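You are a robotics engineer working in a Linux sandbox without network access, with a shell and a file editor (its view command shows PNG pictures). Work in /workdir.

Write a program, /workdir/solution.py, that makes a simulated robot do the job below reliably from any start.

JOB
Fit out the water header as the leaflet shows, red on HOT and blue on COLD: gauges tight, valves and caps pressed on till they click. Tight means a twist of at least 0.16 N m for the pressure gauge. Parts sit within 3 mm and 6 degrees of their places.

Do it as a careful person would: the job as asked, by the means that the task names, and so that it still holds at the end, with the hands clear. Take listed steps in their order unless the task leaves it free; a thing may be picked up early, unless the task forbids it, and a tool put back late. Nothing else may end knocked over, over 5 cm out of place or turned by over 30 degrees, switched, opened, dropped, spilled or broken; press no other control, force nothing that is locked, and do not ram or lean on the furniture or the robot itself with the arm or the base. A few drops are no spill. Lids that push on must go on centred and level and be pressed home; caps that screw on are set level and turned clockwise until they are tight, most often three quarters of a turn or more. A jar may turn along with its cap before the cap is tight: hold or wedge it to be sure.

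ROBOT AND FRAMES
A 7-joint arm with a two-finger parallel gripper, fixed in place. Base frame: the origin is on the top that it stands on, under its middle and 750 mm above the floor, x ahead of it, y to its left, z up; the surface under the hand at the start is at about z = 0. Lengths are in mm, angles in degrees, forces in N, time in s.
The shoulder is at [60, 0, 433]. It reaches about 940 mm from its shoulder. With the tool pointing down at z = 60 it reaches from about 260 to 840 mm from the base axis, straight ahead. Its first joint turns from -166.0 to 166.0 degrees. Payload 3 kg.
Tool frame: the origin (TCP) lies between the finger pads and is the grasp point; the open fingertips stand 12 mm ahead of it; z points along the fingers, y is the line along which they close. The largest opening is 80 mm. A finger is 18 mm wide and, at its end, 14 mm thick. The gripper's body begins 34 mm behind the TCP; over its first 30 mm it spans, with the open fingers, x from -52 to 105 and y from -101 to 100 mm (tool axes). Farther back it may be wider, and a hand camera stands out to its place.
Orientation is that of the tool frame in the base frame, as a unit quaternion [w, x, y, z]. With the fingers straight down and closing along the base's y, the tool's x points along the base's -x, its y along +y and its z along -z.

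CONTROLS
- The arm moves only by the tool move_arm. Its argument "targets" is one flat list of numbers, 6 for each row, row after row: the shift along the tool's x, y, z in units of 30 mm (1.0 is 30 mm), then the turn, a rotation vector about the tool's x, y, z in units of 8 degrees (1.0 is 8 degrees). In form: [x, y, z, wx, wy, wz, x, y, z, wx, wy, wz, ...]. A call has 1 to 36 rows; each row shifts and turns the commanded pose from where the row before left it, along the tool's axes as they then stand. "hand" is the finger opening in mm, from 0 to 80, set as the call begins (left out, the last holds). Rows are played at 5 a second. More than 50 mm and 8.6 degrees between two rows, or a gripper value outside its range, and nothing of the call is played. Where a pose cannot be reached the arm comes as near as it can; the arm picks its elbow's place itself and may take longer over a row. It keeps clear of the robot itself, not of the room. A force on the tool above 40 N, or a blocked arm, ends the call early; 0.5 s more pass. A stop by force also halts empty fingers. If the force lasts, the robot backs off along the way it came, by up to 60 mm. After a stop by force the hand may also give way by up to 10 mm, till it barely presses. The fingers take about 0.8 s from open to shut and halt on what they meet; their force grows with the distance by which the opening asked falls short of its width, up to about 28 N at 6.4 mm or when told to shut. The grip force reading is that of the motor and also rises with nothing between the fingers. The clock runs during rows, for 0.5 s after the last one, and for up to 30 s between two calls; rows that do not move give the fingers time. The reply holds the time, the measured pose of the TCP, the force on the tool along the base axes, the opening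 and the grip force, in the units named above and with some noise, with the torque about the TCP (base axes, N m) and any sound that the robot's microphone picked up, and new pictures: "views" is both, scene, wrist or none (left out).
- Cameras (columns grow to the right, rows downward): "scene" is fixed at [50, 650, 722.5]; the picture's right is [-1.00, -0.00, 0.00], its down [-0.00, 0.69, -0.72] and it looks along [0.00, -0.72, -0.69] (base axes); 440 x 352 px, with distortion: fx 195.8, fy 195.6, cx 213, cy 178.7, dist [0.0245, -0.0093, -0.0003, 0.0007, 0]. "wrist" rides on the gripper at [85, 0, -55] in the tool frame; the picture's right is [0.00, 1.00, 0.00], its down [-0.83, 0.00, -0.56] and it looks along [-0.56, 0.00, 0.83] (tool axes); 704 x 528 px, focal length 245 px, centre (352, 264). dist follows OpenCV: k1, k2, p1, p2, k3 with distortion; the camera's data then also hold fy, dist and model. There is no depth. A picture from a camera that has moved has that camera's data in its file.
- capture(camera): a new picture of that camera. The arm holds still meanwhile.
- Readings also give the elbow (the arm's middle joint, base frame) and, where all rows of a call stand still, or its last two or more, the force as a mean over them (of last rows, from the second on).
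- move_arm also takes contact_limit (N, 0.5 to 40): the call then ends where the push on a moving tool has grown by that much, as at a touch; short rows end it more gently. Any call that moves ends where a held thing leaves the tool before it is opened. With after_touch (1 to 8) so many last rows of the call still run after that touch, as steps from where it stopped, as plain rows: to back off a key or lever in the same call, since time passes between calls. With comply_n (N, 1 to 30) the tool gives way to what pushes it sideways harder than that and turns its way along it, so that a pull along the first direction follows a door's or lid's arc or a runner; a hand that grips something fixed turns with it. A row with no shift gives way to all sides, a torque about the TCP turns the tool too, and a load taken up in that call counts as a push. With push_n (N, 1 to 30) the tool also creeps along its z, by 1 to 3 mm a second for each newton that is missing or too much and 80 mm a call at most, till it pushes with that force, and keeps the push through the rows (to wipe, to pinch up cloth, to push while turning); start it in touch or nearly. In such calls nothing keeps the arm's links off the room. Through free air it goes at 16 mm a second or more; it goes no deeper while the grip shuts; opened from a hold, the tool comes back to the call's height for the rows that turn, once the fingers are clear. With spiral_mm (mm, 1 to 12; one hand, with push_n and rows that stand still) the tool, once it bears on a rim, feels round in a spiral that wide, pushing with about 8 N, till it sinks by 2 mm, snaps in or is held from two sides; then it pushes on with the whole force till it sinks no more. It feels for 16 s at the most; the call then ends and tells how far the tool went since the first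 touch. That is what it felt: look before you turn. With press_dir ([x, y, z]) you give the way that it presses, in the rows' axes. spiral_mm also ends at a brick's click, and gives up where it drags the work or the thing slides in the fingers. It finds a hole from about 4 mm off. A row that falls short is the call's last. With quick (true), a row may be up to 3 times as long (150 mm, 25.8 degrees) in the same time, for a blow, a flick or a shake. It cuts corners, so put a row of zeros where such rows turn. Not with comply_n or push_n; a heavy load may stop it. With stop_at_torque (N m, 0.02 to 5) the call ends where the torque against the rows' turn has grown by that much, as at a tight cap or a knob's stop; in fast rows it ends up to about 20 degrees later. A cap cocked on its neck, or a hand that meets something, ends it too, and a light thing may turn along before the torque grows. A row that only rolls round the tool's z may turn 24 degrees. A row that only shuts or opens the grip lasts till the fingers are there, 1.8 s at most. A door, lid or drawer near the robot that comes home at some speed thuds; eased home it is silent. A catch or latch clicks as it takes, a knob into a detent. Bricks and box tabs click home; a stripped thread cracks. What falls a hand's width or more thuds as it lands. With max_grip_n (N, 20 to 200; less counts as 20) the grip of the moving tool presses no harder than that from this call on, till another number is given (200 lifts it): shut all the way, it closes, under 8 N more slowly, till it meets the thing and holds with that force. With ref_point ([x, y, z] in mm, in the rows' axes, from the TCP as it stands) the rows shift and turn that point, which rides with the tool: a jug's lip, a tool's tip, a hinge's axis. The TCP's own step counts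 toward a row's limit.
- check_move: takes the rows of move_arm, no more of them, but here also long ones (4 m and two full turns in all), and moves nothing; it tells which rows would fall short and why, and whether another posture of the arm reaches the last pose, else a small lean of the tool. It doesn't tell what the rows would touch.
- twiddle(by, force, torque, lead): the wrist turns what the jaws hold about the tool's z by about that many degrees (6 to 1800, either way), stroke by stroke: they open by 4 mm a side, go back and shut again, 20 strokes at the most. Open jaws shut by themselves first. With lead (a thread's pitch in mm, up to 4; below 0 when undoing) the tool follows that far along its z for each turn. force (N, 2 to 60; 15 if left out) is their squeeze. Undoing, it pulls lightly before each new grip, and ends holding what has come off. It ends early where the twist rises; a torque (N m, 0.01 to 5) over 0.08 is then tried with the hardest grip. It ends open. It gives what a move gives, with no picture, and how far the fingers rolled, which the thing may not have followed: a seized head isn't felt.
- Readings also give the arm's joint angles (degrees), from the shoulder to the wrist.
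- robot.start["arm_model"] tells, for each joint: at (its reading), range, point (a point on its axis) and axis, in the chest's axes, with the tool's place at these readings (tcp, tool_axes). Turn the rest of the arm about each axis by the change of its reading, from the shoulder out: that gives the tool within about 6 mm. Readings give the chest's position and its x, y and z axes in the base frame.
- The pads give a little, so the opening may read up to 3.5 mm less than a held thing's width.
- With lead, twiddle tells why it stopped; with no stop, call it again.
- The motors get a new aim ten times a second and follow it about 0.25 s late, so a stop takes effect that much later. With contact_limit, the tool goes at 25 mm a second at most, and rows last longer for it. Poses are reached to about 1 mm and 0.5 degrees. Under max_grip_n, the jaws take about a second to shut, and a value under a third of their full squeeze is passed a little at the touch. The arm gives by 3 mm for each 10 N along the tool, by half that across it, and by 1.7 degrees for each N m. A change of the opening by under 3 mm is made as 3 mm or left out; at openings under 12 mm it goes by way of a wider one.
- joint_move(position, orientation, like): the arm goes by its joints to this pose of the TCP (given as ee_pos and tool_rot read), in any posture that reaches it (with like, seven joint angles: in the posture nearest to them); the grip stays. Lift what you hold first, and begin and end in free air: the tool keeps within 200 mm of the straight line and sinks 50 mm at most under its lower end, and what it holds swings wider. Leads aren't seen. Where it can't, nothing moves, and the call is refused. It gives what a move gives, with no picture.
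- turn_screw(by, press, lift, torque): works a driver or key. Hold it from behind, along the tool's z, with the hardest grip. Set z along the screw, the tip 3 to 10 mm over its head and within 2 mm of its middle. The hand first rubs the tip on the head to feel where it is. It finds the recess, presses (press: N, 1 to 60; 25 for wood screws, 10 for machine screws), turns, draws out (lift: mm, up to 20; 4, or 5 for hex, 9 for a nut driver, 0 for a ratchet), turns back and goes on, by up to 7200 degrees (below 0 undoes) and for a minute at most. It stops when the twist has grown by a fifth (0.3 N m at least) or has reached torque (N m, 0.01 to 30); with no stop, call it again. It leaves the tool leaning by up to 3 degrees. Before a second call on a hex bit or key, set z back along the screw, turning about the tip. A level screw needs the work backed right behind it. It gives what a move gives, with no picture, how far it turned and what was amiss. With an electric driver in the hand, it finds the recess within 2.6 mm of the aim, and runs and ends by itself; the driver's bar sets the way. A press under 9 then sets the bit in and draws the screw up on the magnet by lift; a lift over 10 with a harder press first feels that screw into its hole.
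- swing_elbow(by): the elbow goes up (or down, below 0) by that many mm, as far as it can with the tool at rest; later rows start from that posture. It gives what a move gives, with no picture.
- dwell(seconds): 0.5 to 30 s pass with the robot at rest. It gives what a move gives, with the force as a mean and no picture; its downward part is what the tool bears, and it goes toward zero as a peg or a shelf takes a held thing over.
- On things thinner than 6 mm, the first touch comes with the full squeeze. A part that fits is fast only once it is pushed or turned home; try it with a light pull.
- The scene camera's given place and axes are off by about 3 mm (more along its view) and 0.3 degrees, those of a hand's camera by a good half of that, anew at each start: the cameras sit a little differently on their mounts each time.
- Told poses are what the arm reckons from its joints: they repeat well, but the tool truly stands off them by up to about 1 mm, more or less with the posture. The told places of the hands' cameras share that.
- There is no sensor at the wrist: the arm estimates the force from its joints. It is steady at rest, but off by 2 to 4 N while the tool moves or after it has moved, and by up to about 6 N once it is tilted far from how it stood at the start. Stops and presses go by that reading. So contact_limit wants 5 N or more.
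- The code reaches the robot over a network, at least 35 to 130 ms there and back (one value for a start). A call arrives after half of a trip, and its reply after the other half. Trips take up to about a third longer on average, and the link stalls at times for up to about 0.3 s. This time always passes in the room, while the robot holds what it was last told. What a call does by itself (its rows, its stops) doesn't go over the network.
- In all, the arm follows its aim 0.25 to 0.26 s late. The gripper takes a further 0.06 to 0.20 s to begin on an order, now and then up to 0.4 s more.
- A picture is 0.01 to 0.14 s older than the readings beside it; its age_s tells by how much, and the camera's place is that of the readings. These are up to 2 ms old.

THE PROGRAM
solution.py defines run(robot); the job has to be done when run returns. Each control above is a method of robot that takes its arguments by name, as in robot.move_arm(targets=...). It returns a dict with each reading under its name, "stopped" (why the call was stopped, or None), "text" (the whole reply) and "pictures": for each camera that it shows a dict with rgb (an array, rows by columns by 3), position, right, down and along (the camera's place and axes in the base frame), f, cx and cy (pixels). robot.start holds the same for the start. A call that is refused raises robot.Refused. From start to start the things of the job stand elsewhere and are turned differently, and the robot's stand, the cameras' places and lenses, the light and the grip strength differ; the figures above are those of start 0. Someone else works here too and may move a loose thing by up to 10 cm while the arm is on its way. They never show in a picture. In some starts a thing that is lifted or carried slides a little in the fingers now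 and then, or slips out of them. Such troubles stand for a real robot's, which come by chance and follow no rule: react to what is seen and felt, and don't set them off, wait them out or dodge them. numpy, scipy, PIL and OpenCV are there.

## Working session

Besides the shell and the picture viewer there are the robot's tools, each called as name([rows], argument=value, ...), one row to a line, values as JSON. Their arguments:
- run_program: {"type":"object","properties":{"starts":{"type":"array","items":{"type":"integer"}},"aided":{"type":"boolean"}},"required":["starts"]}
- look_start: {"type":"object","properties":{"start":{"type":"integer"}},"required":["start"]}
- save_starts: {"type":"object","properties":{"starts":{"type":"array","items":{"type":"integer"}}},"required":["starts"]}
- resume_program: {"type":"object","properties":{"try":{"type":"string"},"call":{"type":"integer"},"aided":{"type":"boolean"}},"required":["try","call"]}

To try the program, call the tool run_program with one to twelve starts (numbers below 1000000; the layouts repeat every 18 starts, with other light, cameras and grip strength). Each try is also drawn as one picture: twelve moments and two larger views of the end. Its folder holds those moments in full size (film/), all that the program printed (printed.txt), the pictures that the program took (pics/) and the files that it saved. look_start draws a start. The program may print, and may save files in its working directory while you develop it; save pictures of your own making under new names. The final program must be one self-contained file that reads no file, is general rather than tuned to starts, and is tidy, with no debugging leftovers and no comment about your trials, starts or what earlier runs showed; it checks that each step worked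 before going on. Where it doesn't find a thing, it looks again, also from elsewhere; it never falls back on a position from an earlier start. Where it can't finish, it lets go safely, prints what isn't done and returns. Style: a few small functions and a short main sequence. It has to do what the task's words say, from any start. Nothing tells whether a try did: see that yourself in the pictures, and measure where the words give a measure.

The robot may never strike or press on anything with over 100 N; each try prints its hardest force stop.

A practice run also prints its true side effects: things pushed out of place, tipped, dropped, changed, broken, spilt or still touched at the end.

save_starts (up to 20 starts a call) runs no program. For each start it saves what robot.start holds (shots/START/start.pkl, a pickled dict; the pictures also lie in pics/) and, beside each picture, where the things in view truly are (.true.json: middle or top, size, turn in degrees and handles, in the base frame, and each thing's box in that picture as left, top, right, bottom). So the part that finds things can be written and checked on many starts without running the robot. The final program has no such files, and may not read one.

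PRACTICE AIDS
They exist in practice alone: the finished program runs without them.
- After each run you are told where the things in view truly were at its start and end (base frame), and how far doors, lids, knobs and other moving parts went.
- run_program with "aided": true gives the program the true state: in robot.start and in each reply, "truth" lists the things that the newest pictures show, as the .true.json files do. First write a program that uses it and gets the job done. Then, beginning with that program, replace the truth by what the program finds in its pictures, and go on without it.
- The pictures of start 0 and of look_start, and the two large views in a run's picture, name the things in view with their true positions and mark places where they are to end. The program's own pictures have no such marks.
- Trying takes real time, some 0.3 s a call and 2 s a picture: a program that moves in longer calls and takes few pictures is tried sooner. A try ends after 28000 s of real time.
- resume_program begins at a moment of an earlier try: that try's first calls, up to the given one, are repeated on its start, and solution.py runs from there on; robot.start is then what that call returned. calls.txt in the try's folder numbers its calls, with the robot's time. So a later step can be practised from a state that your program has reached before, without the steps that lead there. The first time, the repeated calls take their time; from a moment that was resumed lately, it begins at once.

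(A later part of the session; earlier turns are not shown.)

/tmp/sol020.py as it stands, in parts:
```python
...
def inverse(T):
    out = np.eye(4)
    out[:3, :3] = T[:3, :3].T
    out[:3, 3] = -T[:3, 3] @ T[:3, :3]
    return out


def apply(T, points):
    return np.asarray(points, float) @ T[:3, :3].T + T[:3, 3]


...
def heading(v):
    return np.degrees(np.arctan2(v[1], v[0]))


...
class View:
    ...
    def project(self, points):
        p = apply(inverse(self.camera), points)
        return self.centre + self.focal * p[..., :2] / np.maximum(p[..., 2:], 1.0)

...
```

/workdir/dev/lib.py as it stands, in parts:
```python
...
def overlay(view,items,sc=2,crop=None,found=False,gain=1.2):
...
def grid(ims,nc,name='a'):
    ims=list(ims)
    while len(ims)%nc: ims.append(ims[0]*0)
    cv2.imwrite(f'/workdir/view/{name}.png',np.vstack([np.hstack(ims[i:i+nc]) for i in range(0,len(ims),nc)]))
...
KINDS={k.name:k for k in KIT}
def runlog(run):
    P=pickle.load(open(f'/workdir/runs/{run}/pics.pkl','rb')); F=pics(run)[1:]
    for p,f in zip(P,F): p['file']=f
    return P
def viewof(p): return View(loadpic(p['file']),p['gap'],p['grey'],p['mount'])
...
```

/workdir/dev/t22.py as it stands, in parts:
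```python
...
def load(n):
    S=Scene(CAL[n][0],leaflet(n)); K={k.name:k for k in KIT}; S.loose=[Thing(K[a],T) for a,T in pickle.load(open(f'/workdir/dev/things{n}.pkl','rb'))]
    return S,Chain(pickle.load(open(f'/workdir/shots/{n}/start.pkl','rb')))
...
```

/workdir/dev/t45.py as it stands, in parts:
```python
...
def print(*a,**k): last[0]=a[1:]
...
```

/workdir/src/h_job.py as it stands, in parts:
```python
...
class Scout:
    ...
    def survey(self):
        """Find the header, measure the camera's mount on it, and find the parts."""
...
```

```bash
cd /workdir; cat src/h_job.py
```

```text
# ---------------------------------------------------------------- looking about

class Scout:
    """Moves the hand about the bench and keeps the scene up to date. While it holds a part, grasp tells how."""

    def __init__(self, robot):
        self.arm, self.scene, self.grasp, self.strays = Arm(robot), None, None, []
        self.grey, self.mount = grey_of([robot.start["pictures"]["wrist"]]), np.eye(4)

    def planner(self, without=None, coming=()):
        return Planner(self.arm.chain, self.scene, without, coming)

    def look(self):
        return View(self.arm.picture(), self.arm.gap, self.grey, self.mount)

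    def rise(self, by):
        """Straight up, as far as the arm can."""
        self.arm.follow([shifted(self.arm.aim, Z * by)])

    def travel(self, goal, opening=None):
        """Up, across and down to a pose in free air, and there in the posture that was planned."""
        arm, planner, gap = self.arm, self.planner(), max(self.arm.gap, opening or 0)
        load = apply(self.grasp.held, self.scene.held.kind.shape.dots[::3, :3]) if self.grasp else [0 * Z]
        for _ in range(3):
            up, over, joints = planner.route(arm.aim, arm.joints, goal, gap, load)
            if alike(up, arm.aim, 1, 1):
                break
            arm.lift(up)
        if opening and abs(opening - arm.gap) > 3:
            arm.grip(opening)
        if abs(joints - arm.joints).max() > 12:
            arm.reach(over, joints)
            arm.move(goal)
        else:
            arm.move(over, over, goal)

    def sweep(self, radius, bearings):
        """Pictures from high above, in an arc around the robot."""
        arm, pictures = self.arm, []
        for bearing in bearings:
            tool = hand_pose(arm.chain.shoulder + towards(bearing) * radius + Z * 400, bearing, -15)
            with contextlib.suppress(Trouble):
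                arm.reach(tool, arm.chain.solve([tool])[0][0])
            pictures.append(arm.picture())
        return pictures

    def survey(self):
        """Find the header, measure the camera's mount on it, and find the parts."""
        bearings = np.linspace(-75, 112.5, 6)
        self.arm.grip(80)
        self.rise(400 - self.arm.aim[2, 3])
        for radius, order in ((450, bearings), (560, bearings[::-1] - 18), (380, bearings + 18)):
            pictures = self.sweep(radius, order)
            self.grey = grey_of(pictures)
            views = [View(picture, 80, self.grey) for picture in pictures]
            header = find_header(views)
            if header is not None:
                break
        else:
            raise Trouble("the header was not found")
        self.scene = Scene(header, find_leaflet(views, header))
        for yaw in (180, 90, 0):
            self.travel(header @ hand_pose((50, 0, 170), yaw))
            views.append(self.look())
        header, self.mount = calibrate(views, header)
        for view in views:
            view.set_mount(self.mount)
        self.scene = Scene(header, find_leaflet(views, header))
        views += [self.look_down(apply(header, (x, -60, 0)), heading(header[:, 1])) for x in (380, -290)]
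        self.scene.update(views)
        self.search(lambda: not any(map(self.scene.missing, KIT)), apply(header, -Y * 250), turns=[90])

    def look_down(self, spot, yaw):
        """A view of the bench around a spot, as nearly towards yaw as the arm allows."""
        outward = spot * [1, 1, 0] - self.arm.chain.shoulder
        spot = self.arm.chain.shoulder + unit(outward) * np.clip(np.linalg.norm(outward), 300, 680)
        turns = np.arange(-180, 180, 30)
        tools = [hand_pose(spot + Z * 270, yaw + turn, -10) for turn in turns]
        self.travel(tools[np.argmin(self.planner().costs(tools, 80) + abs(turns) / 30)], 80)
        return self.look()

    def search(self, content, near, within=np.inf, turns=(90, 210, 330)):
        """Look over the bench, from a point outward and then from other sides, until content."""
        spots = apply(self.scene.header, [(x, y, 0) for x in range(-400, 600, 225) for y in (0, -190, -400)])
        spots = [near, *spots[np.linalg.norm(spots - self.arm.chain.shoulder, axis=1) < 900]]
        for turn, spot in itertools.product(turns, sorted(spots, key=lambda spot: np.linalg.norm(spot - near))):
            if not content() and np.linalg.norm(spot - near) < within:
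                with contextlib.suppress(Trouble):
                    self.scene.update([self.look_down(spot, heading(self.scene.header[:, 0]) + turn)])

    def find(self, kind):
        """The loose parts of a kind. What has got away is sought first, since it may be in the hand's way."""
        def found():
            return [thing for thing in self.scene.loose if thing.kind is kind]

        while self.strays:
            stray, place = self.strays.pop()
            self.search(lambda: not self.scene.missing(stray), place * [1, 1, 0], 220, (90, 250))
        self.search(found, self.arm.aim[:3, 3] * [1, 1, 0])
        if not found():
            raise Trouble(f"no {kind.name} was found")
        return found()


# ---------------------------------------------------------------- taking and setting down

class Handler(Scout):
    """Takes loose parts and sets them down."""

    def __init__(self, robot):
        super().__init__(robot)
        self.failed, self.weighed, self.parked = [], [], []

    def options(self, thing, seat=None, coming=()):
        """Ways to take a thing, as (cost, grasp, whether it can go straight to the seat)."""
        planner, found = self.planner(thing, coming), []
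        parked = any(np.linalg.norm(thing.centre - spot) < 40 for spot in self.parked)
        for grasp in grasps(planner, thing):
            if found and grasp.cost > min(option[0] for option in found):
                break
            cost = grasp.cost + 6 * sum(alike(grasp.tool, tool, 10, 20) for tool in self.failed)
            if seat is not None and grasp.fit_for_seating:
                found.append((cost + grasp.lean / 10 + seating(planner, grasp, seat)[0], grasp, True))
            down = letting_go(grasp)[0]
            found.append((cost + 5 + down + 20 * (down >= 5 and parked and thing.tilt < 110), grasp, False))
        return sorted((option for option in found if option[0] < NEVER), key=lambda option: option[0])

    def close_on(self, grasp):
        """Come down gently on a thing from just above and shut the fingers on it."""
        arm = self.arm
        arm.move(shifted(grasp.tool, Z * 50))
        arm.follow([grasp.tool], step=5, contact_limit=8)
        if not alike(arm.pose, grasp.tool, 3, 3) or not -3.5 < arm.grip(0) - grasp.width < 2.5:
            arm.grip(grasp.opening)
            raise Trouble(f"the fingers did not get hold of the {grasp.thing.kind.name}")
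        grasp.held = shifted(grasp.held, (inverse(arm.pose) @ grasp.tool)[:3, 3] * [1, 0, 1])
        self.grasp, self.scene.held = grasp, grasp.thing

    def take(self, grasp):
        """Look again from close by and take the thing; False if it is no longer as it was."""
        hold, yaw, *way = grasp.way
        self.failed.append(grasp.tool)
        self.travel(shifted(grasp.tool, Z * 65), grasp.opening)
        thing = self.scene.recheck(self.look(), grasp.thing)
        if thing is None:
            print("MOVED", grasp.thing.kind.name, grasp.thing.centre)  #DBG
            self.strays.append((grasp.thing.kind, grasp.thing.centre))
            self.failed.pop()
            return False
        if not thing.on_end:
            yaw += heading(thing.pose[:, 2]) - heading(grasp.thing.pose[:, 2])
        grasp = Grasp(thing, hold, yaw, *way)
        if grasp.cost + self.planner(thing).costs([grasp.tool], grasp.opening)[0] == NEVER:
            return False
        self.close_on(grasp)
        self.failed.pop()
        self.scene.loose.remove(thing)
        self.arm.move(shifted(self.arm.aim, Z * 30), step=10)
        return True

    def holds_part(self):
        return self.grasp is not None and abs(self.arm.gap - self.grasp.width) < 6

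    def look_at_held(self):
        """A view past the held part, from which its pose in the fingers is brought up to date."""
        view, kind = self.look(), self.scene.held.kind
        if not self.holds_part():
            raise Trouble(f"the {kind.name} is no longer in the fingers")
        self.grasp.held = find_in_hand(view, kind, self.grasp.held)
        view.hide(kind.shape, view.tool @ self.grasp.held)
        return view

    def let_go(self):
        opening, self.grasp, self.scene.held = self.grasp.opening, None, None
        self.arm.grip(opening)
        self.arm.move(shifted(self.arm.aim, Z * 45), step=15)

    def set_down(self):
        """Set the held part down in a free place, upright where that can be."""
        arm, kind, planned = self.arm, self.scene.held.kind, None
        while planned is None or not alike(planned, self.grasp.held, 3, 3):
            planned, tool = self.grasp.held, landing(self.planner(), self.grasp)
            self.travel(shifted(tool, Z * 25))
            self.look_at_held()
        arm.follow([shifted(tool, -Z * 5)], step=3, contact_limit=5)
        self.scene.loose.append(come_to_rest(Thing(kind, arm.pose @ self.grasp.held)))
        self.weighed.append(self.scene.loose[-1])
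        self.parked.append(self.scene.loose[-1].centre)
        self.let_go()

    def clear_away(self, thing):
        """Move a part to a free place; if the hand cannot get at it, its nearest neighbour that it can."""
        parts = [other for other in self.scene.loose if other.kind is not RACK]
        for other in sorted(parts, key=lambda other: np.linalg.norm(other.centre - thing.centre))[:4]:
            for _, grasp, _ in self.options(other)[:1]:
                print("clear", other.kind.name, apply(inverse(self.scene.header), other.centre), grasp.way)  #DBG
                if self.take(grasp):
                    self.set_down()
                return
        raise Trouble(f"the hand cannot get at the {thing.kind.name}")

    def shut_in(self, thing, coming):
        """Whether a part is out of the hand's reach, or will be much harder to take once the coming ones are fitted."""
        def cost(extra):
            return min((option[0] for option in self.options(thing, None, extra)), default=NEVER)

        later = cost(coming)
        return later > 14 and later >= cost(()) + 3

    def make_room(self, to_do):
        """Move away the loose parts that would be shut in by the time that their turn comes."""
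        for thing in [thing for thing in self.scene.loose if thing not in self.weighed]:
            self.weighed.append(thing)
            turn = max((n for n, step in enumerate(to_do) if step.kind is thing.kind), default=0)
            if turn and np.linalg.norm(thing.centre - self.scene.header[:3, 3]) < 330:
                coming = [Thing(step.kind, step.seat) for step in to_do[:turn]]
                for _ in range(3):
                    if thing in self.scene.loose and self.shut_in(thing, coming):
                        self.clear_away(thing)

    def fetch(self, step):
        """Get a part into the hand, held so that it can go on its seat."""
        for _ in range(12):
            things = self.find(step.kind)
            options = [option for thing in things for option in self.options(thing, step.seat)]
            if not options:
                self.clear_away(things[0])
                continue
            cost, grasp, ready = min(options, key=lambda option: option[0])
            print("take", step.name, apply(inverse(self.scene.header), grasp.thing.centre), round(grasp.thing.tilt), np.round(grasp.way), round(cost, 1), ready)  #DBG
            if self.take(grasp):
                if ready:
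                    return
                self.set_down()
        raise Trouble(f"no {step.kind.name} could be brought upright into the hand")

    def recover(self):
        """After a mishap: get the hand clear, and set down what it still holds or note where that was lost."""
        for _ in range(4):
            with contextlib.suppress(Trouble):
                self.rise(40)
                if self.holds_part():
                    self.set_down()
                elif self.grasp:
                    self.strays.append((self.scene.held.kind, self.arm.aim[:3, 3]))
                self.grasp = self.scene.held = None
                return
        raise Trouble("the arm could not be brought clear")


# ---------------------------------------------------------------- fitting

class Fitter(Handler):
    """Fits the parts to the header."""

    def foot(self):
        return (self.arm.pose @ self.grasp.held)[2, 3]

    def aim_at(self, step):
        """Bring the held part over the mouth of its seat; returns the tool's pose with the part seated."""
        arm, header, above, planned = self.arm, self.scene.header, Z * (step.mouth - step.seat[2, 3]), None
        while planned is None or not alike(planned, self.grasp.held, 3, 4):
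            planned, (cost, tool) = self.grasp.held, seating(self.planner(), self.grasp, step.seat)
            if cost == NEVER or not self.grasp.fit_for_seating:
                raise Trouble(f"the {step.kind.name} sits askew in the fingers")
            self.travel(shifted(tool, above + Z * 30))
            arm.move(shifted(tool, above + Z * 16))
            view = self.look_at_held()
        site = fit([view], HEADER, header, level_frame(step.seat), (1, 1, 1, 0.01, 0.01, 0.03), (4, 2, 2))
        print("   site", (site @ inverse(header) @ step.seat - step.seat)[:3, 3])  #DBG
        foot = apply(site @ inverse(header), step.seat[:3, 3])
        if step.kind is not GAUGE:
            tool = tool @ planned @ inverse(self.grasp.held)
        tool = shifted(tool, foot - (tool @ self.grasp.held)[:3, 3])
        arm.move(shifted(tool, above + Z * 8))
        return tool

    def put_on(self, step):
        """Start the held part on its seat; if it keeps meeting the rim, feel for the way in."""
        arm = self.arm
        for attempt in range(3):
            tool = self.aim_at(step)
            arm.follow([tool], step=2, contact_limit=7)
            if self.foot() > step.mouth - 2 and attempt:
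                arm.call("move_arm", targets=[0.0] * 12, push_n=9, spiral_mm=5, press_dir=(-tool[2, :3]).tolist())
            print("   foot", self.foot(), "mouth", step.mouth, "seat", step.seat[2, 3])  #DBG
            if self.foot() < step.mouth - 2:
                return tool
        raise Trouble(f"the {step.kind.name} did not go on")

    def press(self, step, tool):
        """Push the held part down, harder bit by bit, until it clicks or bears the full push; True if it is home."""
        arm, clicks = self.arm, step.kind not in STUBS.values()
        for _ in range(14):
            by = (tool - arm.pose)[:3, 3] * [0.7, 0.7, 0] - Z * (3 if arm.force < 12 else 2)
            if "snap" in arm.heard or arm.bear_on(by) > (29 if clicks else 11):
                break
        print("   pressed", self.foot(), arm.heard, arm.force)  #DBG
        home = "snap" in arm.heard or self.foot() < step.seat[2, 3] + 2.5
        arm.follow([shifted(tool, Z * (arm.pose - tool)[2, 3])])
        self.let_go()
        return home

    def screw(self):
        """Turn the held gauge until the twist has risen to what counts as tight."""
        for _ in range(5):
            reply = self.arm.call("twiddle", by=720, force=15, lead=1.5, torque=0.25)
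            tight = "twist" in (reply["stopped"] or "")
            if tight:
                break
        print("   screwed", self.foot(), tight)  #DBG
        self.grasp.opening = 79
        self.let_go()
        return tight

    def inspect(self, step):
        """The part that stands on the step's seat, home or not; None if there is none."""
        view = self.look()
        self.scene.explain([view])
        return find_on_seat(view, step)

    def retake(self, step):
        """Take hold of a part that stands on its seat already; returns the tool's pose with it seated, or None."""
        planner = self.planner()
        front = heading(self.scene.header[:, 1])
        self.travel(hand_pose(apply(step.seat, Z * (step.kind.length + 50)), front), step.kind.width + 18)
        thing = self.inspect(step)
        if thing is None:
            return None
        front += wrapped(heading(thing.pose[:, 0]) - heading(step.seat[:, 0])) * (step.kind in VALVES.values())
        grasp = Grasp(thing, step.kind.holds[0], front, 0)
        self.close_on(grasp)
        tool = seating(planner, grasp, step.seat)[1] if step.kind in VALVES.values() else grasp.tool
        self.arm.move(shifted(tool, Z * (self.arm.aim - tool)[2, 3]))
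        return tool

    def fit_part(self, step):
        """Do one step and see that the part sits as it should."""
        arm, fast = self.arm, False
        for attempt in range(8):
            try:
                arm.heard = ""
                at_seat = attempt and np.linalg.norm((arm.aim - step.seat)[:2, 3]) < 60
                tool = self.retake(step) if at_seat else None
                if tool is None:
                    fast = False
                    self.fetch(step)
                    arm.heard = ""
                    tool = self.put_on(step)
                fast |= self.screw() if step.kind is GAUGE else self.press(step, tool)
                thing = self.inspect(step)
                if thing: print("   seen", step.name, (inverse(step.seat) @ thing.pose)[:3, 3], turn_between(step.seat, thing.pose))  #DBG
                if fast and thing and sits_home(thing, step):
                    self.scene.fitted.append(Thing(step.kind, step.seat))
                    return
                print("NOT HOME", step.name, fast)  #DBG
            except Trouble as trouble:
                print(f"{step.name}: {trouble}")
                self.recover()
        raise Trouble(f"{step.name} could not be fitted")


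def run(robot):
    fitter, to_do = Fitter(robot), None
    try:
        fitter.survey()
        to_do = steps(fitter.scene.header)
        while to_do:
            try:
                fitter.make_room(to_do)
            except Trouble as trouble:
                print(f"making room: {trouble}")
                fitter.recover()
            fitter.fit_part(to_do[0])
            to_do.pop(0)
        fitter.rise(120)
        print("All parts are fitted.")
    except Trouble as trouble:
        print(f"Stopped: {trouble}. Not done:", ", ".join(step.name for step in to_do) if to_do else "all steps")
```

```bash
cd /workdir; ls; ls runs 2>/dev/null | tail; cat dev/lib.py; cat dev/dbg.py; cat dev/resume.py; cat build.sh
```

```text
__pycache__
build.sh
dev
pics
runs
shots
solution.py
src
start0
view
027_start12
027_start15
027_start16
027_start2
028_start2
029_start3
030_start2
030_start3
030_start4
030_start8
import sys,glob,json,os
src=''.join(open(f).read() for f in sorted(glob.glob('/workdir/src/*.py')))
exec(compile(src,'allsrc','exec'))
np.set_printoptions(precision=2,suppress=True,linewidth=160)
def loadpic(path):
    c=json.load(open(path+'.json')); c['rgb']=cv2.imread(path+'.png')[:,:,::-1].copy(); return c
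def pics(run):
    return [f[:-4] for f in sorted(glob.glob(f'/workdir/runs/{run}/pics/*wrist.png'),key=lambda f:int(os.path.basename(f).split('_')[0]))]
def overlay(view,items,sc=2,crop=None,found=False,gain=1.2):
    im=cv2.resize(np.clip(view.rgb[:,:,::-1]*255*gain,0,255).astype(np.uint8),None,fx=sc,fy=sc,interpolation=cv2.INTER_CUBIC)
    for shape,T in items:
        pts,out,a,b=shape.outline(apply(inverse(T),view.camera[:3,3]),view.focal)
        for p in view.project(apply(T,pts)):
            if abs(p).max()<2000: cv2.circle(im,tuple((((p+.5)*sc-.5)*16).astype(int)),8,(0,255,0),-1,cv2.LINE_AA,4)
        if found:
            P,q,n,w=find_borders(view,shape,T,3)
            for p in q[w>.3]: cv2.circle(im,tuple((((p+.5)*sc-.5)*16).astype(int)),8,(255,0,255),-1,cv2.LINE_AA,4)
    if crop: im=im[int(crop[1]*sc):int(crop[3]*sc),int(crop[0]*sc):int(crop[2]*sc)]
    return im
def grid(ims,nc,name='a'):
    ims=list(ims)
    while len(ims)%nc: ims.append(ims[0]*0)
    cv2.imwrite(f'/workdir/view/{name}.png',np.vstack([np.hstack(ims[i:i+nc]) for i in range(0,len(ims),nc)]))
def runof(n): return f'009_start{n}' if n<9 else f'010_start{n}'
def views(n,sel=slice(None)):
    P=[loadpic(p) for p in pics(runof(n))]; g=grey_of(P[1:7]); return [View(p,80,g) for p in P[sel]]
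HPOS={0:(418.13,134.39,44.86),1:(452.95,169.27,44.95),2:(312.53,313.02,45.02),3:(200.05,441.2,90),4:(522.45,100.5,45.11),5:(420.83,134.5,44.92),6:(415.75,205.48,45.17),7:(438.76,-250,0),8:(438.88,98.12,0),9:(441.65,-199.56,.19),10:(437.24,98.88,0),11:(454.71,169.43,45),12:(439.88,-99.74,.09),13:(517.67,97.64,44.82),14:(486.81,133.72,45.06),15:(440.51,-150.51,0),16:(380.13,169.5,45.11),17:(441.1,-248.65,.22)}
def H0(n): x,y,a=HPOS[n]; return pose((x,y,0),Z*(a-90))
import pickle
CAL=pickle.load(open('/workdir/dev/calib.pkl','rb'))
def cviews(n,sel=slice(None)):
    V=views(n,sel)
    for v in V: v.set_mount(CAL[n][1])
    return V
def truth(n):
    out={}
    for f in glob.glob(f'/workdir/shots/{n}/pics/*.true.json'):
        t=json.load(open(f)); t=t['things'] if isinstance(t,dict) else t
        for x in t: out[(x['name'],tuple(x.get('centre',x.get('top',[]))))]=x
    return list(out.values())
def compare(scene,n):
    tr=truth(n); used=set(); out=[]
    for t in scene.loose:
        c=t.centre; best=min(tr,key=lambda x:np.linalg.norm(np.array(x['centre'])-c))
        e=np.linalg.norm(np.array(best['centre'])[:2]-c[:2])
        ok=e<(9 if 'valve' in t.kind.name else 3) and all(w in best['name'] for w in t.kind.name.split())
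        if ok and 'valve' in t.kind.name: ok=abs(wrapped(heading(t.pose[:,2])-best['yaw']+90))<6 and abs(t.tilt-90)<10
        elif ok: ok=t.tilt<3
        if ok: used.add(id(best))
        elif e>30 and (t.tilt<1 and t.kind in (GAUGE,CAP) or t.kind is VALVES[BLUE] and abs(t.tilt-90)<5): pass
        elif t.kind is RACK and e<3: pass
        else: out.append(f'{t.kind.name} {c.round()} tilt {t.tilt:.0f}'+(f' (near {best["name"]} {e:.1f})' if e<30 else ''))
    return out,[(x['name'],x['centre']) for x in tr if id(x) not in used]

def leaflet(n):
    f=f'/workdir/dev/leaf{n}.pkl'
    if not os.path.exists(f): pickle.dump(find_leaflet(cviews(n,slice(1,10)),CAL[n][0]),open(f,'wb'))
    return pickle.load(open(f,'rb'))
KINDS={k.name:k for k in KIT}
def runlog(run):
    P=pickle.load(open(f'/workdir/runs/{run}/pics.pkl','rb')); F=pics(run)[1:]
    for p,f in zip(P,F): p['file']=f
    return P
def viewof(p): return View(loadpic(p['file']),p['gap'],p['grey'],p['mount'])
def sceneof(p,run):
    S=Scene(p['header'],np.eye(4)); S.furniture=pickle.load(open(f'/workdir/runs/{run}/survey.pkl','rb'))[4]
    S.loose=[Thing(KINDS[a],T) for a,T in p['loose']]; S.fitted=[Thing(KINDS[a],T) for a,T in p['fitted']]
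    if p['held']: S.held=Thing(KINDS[p['held'][0]],p['held'][3])
    return S
def truth_near(p,kind,c):
    t=[x for x in p['truth'] or [] if all(w in x['name'] for w in kind.name.split())]
    return min(t,key=lambda x:np.linalg.norm(np.array(x['centre'])-c),default=None)


np.set_printoptions(precision=2,suppress=True,linewidth=220,legacy='1.25')
import pickle,time,builtins,traceback
_LOG=open('log.txt','w')
def print(*a,**k):
    builtins.print(*a,file=_LOG,flush=True)
    if not str(a[0]).startswith((' ','take','clear','header')): builtins.print(*a)
KNOWN={'time_s','ee_pos','tool_rot','wrist_force','wrist_torque','finger_gap','finger_force','joint angles','elbow','chest position','chest axes','stopped','text','pictures','truth',"joints allow a turn about the tool's z of",'mean force'}
_n=[0]; HINV=[np.eye(4)]; _F=[None]; _PICS=[]
class _Spy:
    def __init__(s,r): s.r=r; s.start=r.start; s.Refused=r.Refused
    def __getattr__(s,control):
        def go(**o):
            l=getattr(s.r,control)(**o); _n[0]+=1; f=_F[0]
            if control!='capture':
                print(f' #{_n[0]}',control,{k:v for k,v in o.items() if k not in('targets','position','orientation','like')},'t',l['time_s'],'p',apply(HINV[0],l['ee_pos']).round(1),'F',l['wrist_force'],'gap',l['finger_gap'],'j',np.round(l['joint angles']).astype(int),(l['stopped'] or '')[:90],{k:str(v)[:150] for k,v in l.items() if k not in KNOWN and not k.startswith('stopped in')} or '')
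            else:
                print(f' #{_n[0]} picture',len(_PICS)+1)
                sc=f.scene; pk=lambda ts:[(t.kind.name,t.pose) for t in ts]
                _PICS.append(dict(n=_n[0],gap=f.arm.gap,joints=f.arm.joints,truth=l.get('truth'),mount=f.mount,grey=f.grey,header=sc and sc.header,loose=sc and pk(sc.loose),fitted=sc and pk(sc.fitted),held=f.grasp and (f.grasp.thing.kind.name,f.grasp.held,f.grasp.way,f.grasp.thing.pose)))
                pickle.dump(_PICS,open('pics.pkl','wb'))
            return l
        return go
_init=Scout.__init__
def _dbg_init(s,robot):
    _F[0]=s; _init(s,_Spy(robot))
Scout.__init__=_dbg_init
_survey=Scout.survey
def _dbg_survey(s):
    _survey(s); HINV[0]=inverse(s.scene.header)
    print('header',s.scene.header[:2,3],heading(s.scene.header[:,0]),'missing',{k.name:s.scene.missing(k) for k in KIT if s.scene.missing(k)})
    pickle.dump((s.scene.header,s.mount,s.grey,[(t.kind.name,t.pose) for t in s.scene.loose],s.scene.furniture),open('survey.pkl','wb'))
Scout.survey=_dbg_survey
_run=run
def run(robot):
    _run(robot); f=_F[0]
    f.travel(f.scene.header@hand_pose((40,-110,300),90,0),80); l=f.arm.call('capture',camera='wrist')
    print('calls',_n[0],'t',f.arm.readings['time_s'],'cpu',round(time.process_time()))
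import pickle
START=pickle.load(open('/workdir/shots/1/start.pkl','rb'))
_C=Chain
class Chain(_C):
    def __init__(s,start): _C.__init__(s,start if 'arm_model' in start else START)
#!/bin/bash
cd /workdir
if [ "$1" = final ]; then cat src/*.py | grep -v '#DBG' > solution.py; else cat src/*.py dev/dbg.py "$@" > solution.py; fi
python3 -m py_compile solution.py && wc -l solution.py
```

```bash
cd /workdir; ls runs/030_start4; grep -v '^ #' runs/030_start4/log.txt | cut -c1-200 | tail -150
```

```text
calls.txt
film
film.png
log.txt
pics
pics.pkl
printed.txt
solution.py
survey.pkl
   closer 1.64 1.64
   held red stub [-0.21 -0.2   0.08] [ 0.15 -0.02  1.82] 1.61 1.61
   site [0.08 0.17 0.54]
   foot 94.95195670054815 mouth 113.5 seat 94.5
   pressed 94.25196935640852  11.7
   on seat 0.9 0.69 0.68
   seen red stub on HOT outlet 1 [-0.48  0.03  0.04] [-1.09 -0.35 -5.13]
take red stub on HOT outlet 2 [-274.48   -3.99   45.02] 0 [ 69. 356.   0.   0.   0.  18.   0.] 0.0 True
   closer 1.63 1.63
   held red stub [ 0.46 -0.17  0.68] [ 0.21 -0.32  2.04] 1.6 1.6
   site [-0.11  0.29  0.13]
   foot 95.24892605272478 mouth 113.5 seat 94.5
   pressed 94.6476253584662  12.1
   on seat 0.88 0.7 0.63
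   seen red stub on HOT outlet 2 [-0.25 -0.21  1.24] [-0.5  -0.15  1.88]
take red stub on HOT outlet 3 [-224.62   -7.63   45.02] 0 [ 69. 191.   0.   0.   0.  18.   0.] 0.1 True
   closer 1.64 1.64
   held red stub [-0.51 -0.11  0.41] [-0.28  0.02  2.69] 1.64 1.64
   site [-0.23  0.07  0.16]
   foot 94.53327927695166 mouth 113.5 seat 94.5
   pressed 94.1334591635594  11.9
   on seat 0.89 0.7 0.71
   seen red stub on HOT outlet 3 [-0.23  0.11  0.13] [-1.47 -0.29  4.36]
take blue stub on COLD outlet 1 [321.89  41.95  44.97] 0 [ 69. 142.   0.   0.   0.  18.   0.] 0.1 True
   closer 1.22 1.22
   SLID blue stub [ 8.3  -0.05 -4.77] [-0.2   4.09  2.3 ] 1.25 1.38
blue stub on COLD outlet 1: the blue stub sits askew in the fingers
   SLID blue stub [0.84 0.06 4.91] [-0.14 -2.93 -0.79] 1.4 1.7
   held blue stub [ 0.18  0.09 -0.14] [-0.09 -0.15 -0.73] 1.78 1.78
take blue stub on COLD outlet 1 [ 155.32 -244.9    40.  ] 0 [ 69. 282.   0.   0.   0.  18.   0.] 0.1 True
   closer 1.74 1.74
   held blue stub [-0.49 -0.16  0.08] [-0.17  0.72 -0.06] 1.69 1.69
   site [-0.07  0.51 -0.37]
   foot 94.62000202853766 mouth 113.5 seat 94.5
   pressed 94.12252763136514  16.2
   on seat 0.92 0.68 0.68
   seen blue stub on COLD outlet 1 [-0.34 -0.28  1.38] [-0.39 -0.03  5.25]
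take blue stub on COLD outlet 2 [371.52  48.07  44.97] 0 [ 69. 412.   0.   0.   0.  18.   0.] 0.0 True
   closer 0.26 0.26
MOVED blue stub [ 820.38 -128.82   44.97]
take blue stub on COLD outlet 2 [288.32  38.08  40.01] 0 [ 69. 348.   0.   0.   0.  18.   0.] 0.0 True
   closer 1.56 1.56
   SLID blue stub [2.04 0.01 7.44] [-0.23  1.23  0.17] 1.31 1.64
   held blue stub [ 0.61 -0.07 -0.45] [-0.14 -0.28  0.02] 1.66 1.66
   site [-0.1   0.55 -0.18]
   foot 94.75647986065471 mouth 113.5 seat 94.5
   pressed 93.35471178190718  11.9
   on seat 0.91 0.66 0.68
   seen blue stub on COLD outlet 2 [-0.29 -0.41  1.73] [ 0.28 -0.15  1.97]
take blue stub on COLD outlet 3 [387.98  53.39  40.03] 0 [ 69. 135. -15.   0.   0.  18.   0.] 2.8 True
   closer 1.57 1.57
   SLID blue stub [ 4.08 -0.12 -4.16] [-0.05 -0.12 -0.62] 1.54 1.68
   held blue stub [ 0.08 -0.02 -0.05] [-0.02 -0.06  0.08] 1.74 1.74
   site [ 0.59  0.44 -0.29]
   foot 94.71399407482804 mouth 113.5 seat 94.5
   pressed 94.42633435720056  11.2
   on seat 0.92 0.66 0.67
   seen blue stub on COLD outlet 3 [-0.05  0.28  2.15] [-0.99  0.09 -7.8 ]
take cap on HOT outlet 1 [ 292.45 -306.36   13.49] 0 [ 16. 325.   0.   0.   0.  18.   0.] 0.0 True
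   closer 1.58 1.58
   held cap [-0.52 -0.15  0.02] [ 0.01 -0.38  0.53] 1.25 1.25
   site [-0.11  0.47 -0.04]
   foot 157.18306208877357 mouth 174.5 seat 155.5
   pressed 154.48684729337074 snap 15.0
   on seat 0.84 0.99 0.54
   seen cap on HOT outlet 1 [-0.19  0.02  0.31] [-0.01 -0.16 -2.77]
take cap on HOT outlet 2 [ 388.22 -276.13   13.51] 0 [16. 18.  0.  0.  0. 18.  0.] 0.0 True
   closer 1.45 1.46
   held cap [-0.09 -0.15  0.09] [-0.   -0.37  0.08] 1.24 1.24
   site [ 0.21  0.53 -0.02]
   foot 157.0907881043662 mouth 174.5 seat 155.5
   pressed 155.58981542054497 snap 13.2
   on seat 0.81 0.99 0.6
   seen cap on HOT outlet 2 [-0.11  0.08  0.37] [ 0.03 -0.05  0.84]
take cap on HOT outlet 3 [-192.83 -144.02   13.53] 0 [ 16.  52. -30.   0.   0.  18.   0.] 5.7 True
   closer 1.47 1.47
   held cap [ 0.37 -0.23  0.4 ] [0.01 0.78 0.19] 1.24 1.24
   site [ 0.11  0.05 -0.17]
   foot 156.97279064088445 mouth 174.5 seat 155.5
   pressed 155.46694884025501 snap 13.6
   on seat 0.91 0.86 0.63
   seen cap on HOT outlet 3 [-0.2   0.21 -0.33] [-0.28 -0.16  0.65]
take cap on COLD outlet 1 [-152.66 -209.46   13.55] 0 [ 16. 337. -45.   0.   0.  18.   0.] 8.0 False
   closer 1.83 1.83
   held cap [-1.17 -0.32 -0.03] [ 0.   -1.59  1.21] 1.71 1.71
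take cap on COLD outlet 1 [ 175.68 -246.16   13.6 ] 0 [ 16. -60.   0.   0.   0.  18.   0.] 0.1 True
   closer 1.58 1.58
   held cap [-0.99 -0.19  0.04] [ 0.01 -0.42 -0.14] 1.33 1.33
   site [ 0.35  0.76 -0.34]
   foot 157.04514927896489 mouth 174.5 seat 155.5
   pressed 155.449308435952 snap 16.4
   on seat 0.91 0.51 0.65
   seen cap on COLD outlet 1 [-0.19 -0.19  0.54] [ 0.25 -0.26 -0.22]
take cap on COLD outlet 2 [  68.18 -108.08   13.51] 0 [16. 52. 30.  0.  0. 10.  0.] 8.3 True
   closer 1.58 1.58
   held cap [-0.74 -0.07  0.19] [-0.    0.34  0.59] 1.64 1.64
   site [-0.45  0.39 -0.1 ]
   foot 157.3151222202838 mouth 174.5 seat 155.5
   pressed 155.62861104951097 snap 14.9
   on seat 0.77 0.97 0.71
   seen cap on COLD outlet 2 [0.07 0.43 1.12] [0.6  0.02 2.4 ]
take cap on COLD outlet 3 [ 120.18 -101.25   13.52] 0 [16. 45. 15.  0.  2. 10.  0.] 7.5 True
   closer 1.57 1.57
   held cap [-0.32 -0.08 -0.04] [-0.04 -0.9   1.32] 1.41 1.41
   site [-0.06  0.56 -0.35]
   foot 173.8034884056789 mouth 174.5 seat 155.5
   held cap [ 0.02  0.01 -0.05] [-0.   -0.32 -0.25] 1.38 1.38
   site [ 0.04  0.47 -0.02]
   foot 167.10095952366677 mouth 174.5 seat 155.5
   pressed 166.05615173708836  29.5
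   on seat 0.87 0.83 0.45
   seen cap on COLD outlet 3 [-0.02 -0.17  9.38] [ 0.55 -0.12  7.16]
NOT HOME cap on COLD outlet 3 False
   on seat 0.92 0.41 0.34
   pressed 161.06327938219582  29.1
   on seat 0.95 0.45 0.35
   seen cap on COLD outlet 3 [ 0.03 -0.31  5.76] [ 0.56  0.03 -1.04]
NOT HOME cap on COLD outlet 3 False
   on seat 0.91 0.41 0.32
   pressed 159.13500582855977  32.2
   on seat 0.94 0.47 0.35
   seen cap on COLD outlet 3 [ 0.04 -0.23  5.8 ] [ 0.3   0.24 -4.23]
NOT HOME cap on COLD outlet 3 False
   on seat 0.92 0.4 0.33
   pressed 159.3417975940964  29.4
   on seat 0.95 0.47 0.4
   seen cap on COLD outlet 3 [-0.07 -0.18  6.39] [ 0.08  0.05 -0.11]
NOT HOME cap on COLD outlet 3 False
   on seat 0.93 0.4 0.39
   pressed 160.06891754998802  29.2
   on seat 0.94 0.46 0.41
   seen cap on COLD outlet 3 [ 0.05 -0.31  6.46] [0.1  0.14 2.23]
NOT HOME cap on COLD outlet 3 False
   on seat 0.94 0.4 0.39
   pressed 160.0943942667266  34.0
   on seat 0.94 0.47 0.39
   seen cap on COLD outlet 3 [-0.01 -0.    6.49] [-0.24 -0.18 -4.56]
NOT HOME cap on COLD outlet 3 False
   on seat 0.93 0.42 0.4
   pressed 160.9956784487223  29.6
   on seat 0.93 0.48 0.4
   seen cap on COLD outlet 3 [ 0.18 -0.02  6.77] [-0.21  0.01 -3.41]
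NOT HOME cap on COLD outlet 3 False
   on seat 0.94 0.41 0.37
   pressed 160.79079287833932  30.2
   on seat 0.92 0.48 0.4
   seen cap on COLD outlet 3 [0.28 0.07 7.09] [-0.27  0.21 -5.42]
NOT HOME cap on COLD outlet 3 False
Stopped: cap on COLD outlet 3 could not be fitted. Not done: cap on COLD outlet 3
calls 987 t 1594.8 cpu 137
```

```bash
cd /workdir; cat dev/t50.py; cat dev/t32.py; cat dev/t45.py
```

```text
exec(open('/workdir/dev/lib.py').read())
run='030_start4'; P=runlog(run); ims=[]
for i in (116,117,118,119,120,121):
    p=P[i-1]; v=viewof(p); S=sceneof(p,run); st=steps(S.header)[19]; H=inverse(S.header)
    c=v.project(apply(st.seat,Z*15)); x,y=int(c[0]),int(c[1])
    items=[(STUBS[BLUE].shape,steps(S.header)[13].seat)]
    ims.append(cv2.resize(overlay(v,items,4,(x-55,y-70,x+55,y+50),gain=1.6),(440,480)))
    print(i,[(t['name'],apply(H,t['centre']).round(1),t['tilt']) for t in p['truth'] if np.linalg.norm(np.array(t['centre'])[:2]-st.seat[:2,3])<25])
grid(ims,3)
for i,p in enumerate(P):
    if p['header'] is not None and i>85:
        H=inverse(p['header']); r=[(apply(H,t['centre']).round(1)[:2],t['tilt']) for t in p['truth'] if 'stub' in t['name'] and t['centre'][2]>100]
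        if i%6==0: print(i,r)
exec(open('/workdir/dev/lib.py').read())
for run in sys.argv[1:]:
  P=runlog(run); last=None
  for i,p in enumerate(P,1):
    if not p['held']: last=None; continue
    c=json.load(open(p['file']+'.json')); told=pose(c['position']); told[:3,:3]=np.c_[c['right'],c['down'],c['along']]; tool=told@inverse(CAMERA_IN_TOOL)
    kind=KINDS[p['held'][0]]; th=Thing(kind,tool@p['held'][1]); pts=apply(th.pose,kind.corners); 
    mid=apply(th.pose,(kind.corners.min(0)+kind.corners.max(0))/2)
    t=truth_near(p,kind,mid)
    if t and np.linalg.norm(t['centre']-mid)<25:
        d=tool[:3,:3].T@(t['centre']-mid)
        if np.linalg.norm(d)>2.2 or abs(t['tilt']-th.tilt)>2.5: print(run,i,'first' if last is None else 'again',kind.name,'d_tool',d.round(1),'tilt',round(th.tilt),t['tilt'])
    last=i
exec(open('/workdir/dev/lib.py').read())
import builtins,re
last=[None]
def print(*a,**k): last[0]=a[1:]
rows=[]
for run in sys.argv[1:]:
    P=runlog(run); L=open(f'/workdir/runs/{run}/log.txt').read().split('\n')
    for a,b in zip(L,L[1:]):
        if 'picture' in a and 'on seat' in b:
            i=int(a.split()[-1]); p=P[i-1]; v=viewof(p); S=sceneof(p,run); ST=steps(S.header); st=ST[len(S.fitted)]
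            S.explain([v]); t=find_on_seat(v,st); own=last[0]
            lev=''
            if t and 'valve' in st.name:
                tr=truth_near(p,st.kind,t.centre)
                lev=(round(turn_between(st.seat,t.pose)[2],1), round(wrapped(tr['yaw']-heading(S.header[:,0])),1), round((inverse(st.seat)@t.pose)[2,3],1))
            # absent part: the next of another kind on the same outlet
            k=len(S.fitted); ab=''
            if 2<=k<14:
                v=viewof(p); S.fitted.append(Thing(st.kind,st.seat)); S.explain([v]); find_on_seat(v,ST[k+6]); ab=last[0]
            elif k==0:
                v=viewof(p); S.fitted.append(Thing(st.kind,st.seat)); S.explain([v]); find_on_seat(v,ST[1]); ab=last[0]
            builtins.print(run[4:],i,st.name[:14],np.array(own),lev,'absent',np.array(ab))
```

```bash
cd /workdir; cat > dev/t51.py <<'E'
exec(open('/workdir/dev/lib.py').read())
run='030_start4'; P=runlog(run)
hd=P[-2]['header']; H=inverse(hd)
last=None
for i,p in enumerate(P,1):
    r=sorted((apply(H,t['centre']).round(0).tolist()) for t in p['truth'] or [] if 'blue' in t['name'] and 'stub' in t['name'])
    if r and r!=last: print(i,r); last=r
    if i>85: break
s=pickle.load(open(f'/workdir/runs/{run}/survey.pkl','rb'))
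for n,T in s[3]:
    if 'stub' in n or 'rack' in n: print(n,apply(H,T[:3,3]).round(1),heading((H@T)[:,0]).round(1))
E
OMP_NUM_THREADS=1 python3 dev/t51.py
```

```text
1 [[289.0, 37.0, 45.0], [338.0, 43.0, 45.0], [388.0, 50.0, 45.0]]
83 [[-75.0, -54.0, 170.0], [289.0, 37.0, 45.0], [388.0, 50.0, 45.0]]
84 [[154.0, -246.0, 60.0], [289.0, 37.0, 45.0], [388.0, 50.0, 45.0]]
85 [[154.0, -246.0, 66.0], [289.0, 37.0, 45.0], [388.0, 50.0, 45.0]]
86 [[154.0, -245.0, 40.0], [289.0, 37.0, 45.0], [388.0, 50.0, 45.0]]
rack [-224.6   -7.6    0. ] 175.8
rack [321.9  42.   -0. ] -173.0
red stub [-174.7  -11.3    5. ] 175.8
red stub [-224.6   -7.6    5. ] 175.8
red stub [-274.5   -4.     5. ] 175.8
blue stub [321.9  42.    5. ] -173.0
blue stub [371.5  48.1   5. ] -173.0
blue stub [288.3  38.1   0. ] 48.5
```

```bash
cd /workdir; cat > dev/t52.py <<'E'
exec(open('/workdir/dev/lib.py').read())
run='030_start4'; P=runlog(run)
s=pickle.load(open(f'/workdir/runs/{run}/survey.pkl','rb'))
hd=s[0]; H=inverse(hd)
items=[(KINDS[n].shape,T) for n,T in s[3] if 'blue stub' in n or 'rack' in n]
ims=[]
for i,p in enumerate(P[:13],1):
    p['mount']=s[1]; p['grey']=s[2]
    v=viewof(p); c=v.project(apply(hd,(338,43,30))); x,y=int(c[0]),int(c[1])
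    if 40<x<664 and 40<y<488:
        print(i,x,y,apply(H,v.camera[:3,3]).round())
        x=min(max(x,70),634); y=min(max(y,60),468)
        ims.append(cv2.resize(overlay(v,items,4,(x-70,y-60,x+70,y+60),gain=1.4),(490,420)))
grid(ims,3)
E
OMP_NUM_THREADS=1 python3 dev/t52.py; grep -n "picture" runs/030_start4/log.txt | head -16; grep -n header runs/030_start4/log.txt
```

```text
2 524 312 [ 123. -348.  475.]
3 302 347 [  14. -127.  475.]
4 72 251 [-208.  -18.  476.]
8 47 257 [ 48. -84. 225.]
9 380 394 [-36.  -1. 225.]
10 355 298 [ 343. -152.  339.]
13 299 434 [ 235. -541.   87.]
5: #5 picture 1
7: #7 picture 2
9: #9 picture 3
11: #11 picture 4
13: #13 picture 5
15: #15 picture 6
20: #20 picture 7
24: #24 picture 8
28: #28 picture 9
32: #32 picture 10
36: #36 picture 11
44: #42 picture 12
55: #52 picture 13
58: #54 picture 14
66: #60 picture 15
76: #69 picture 16
37:header [523.76  99.98] -45.017780131737304 missing {}
```

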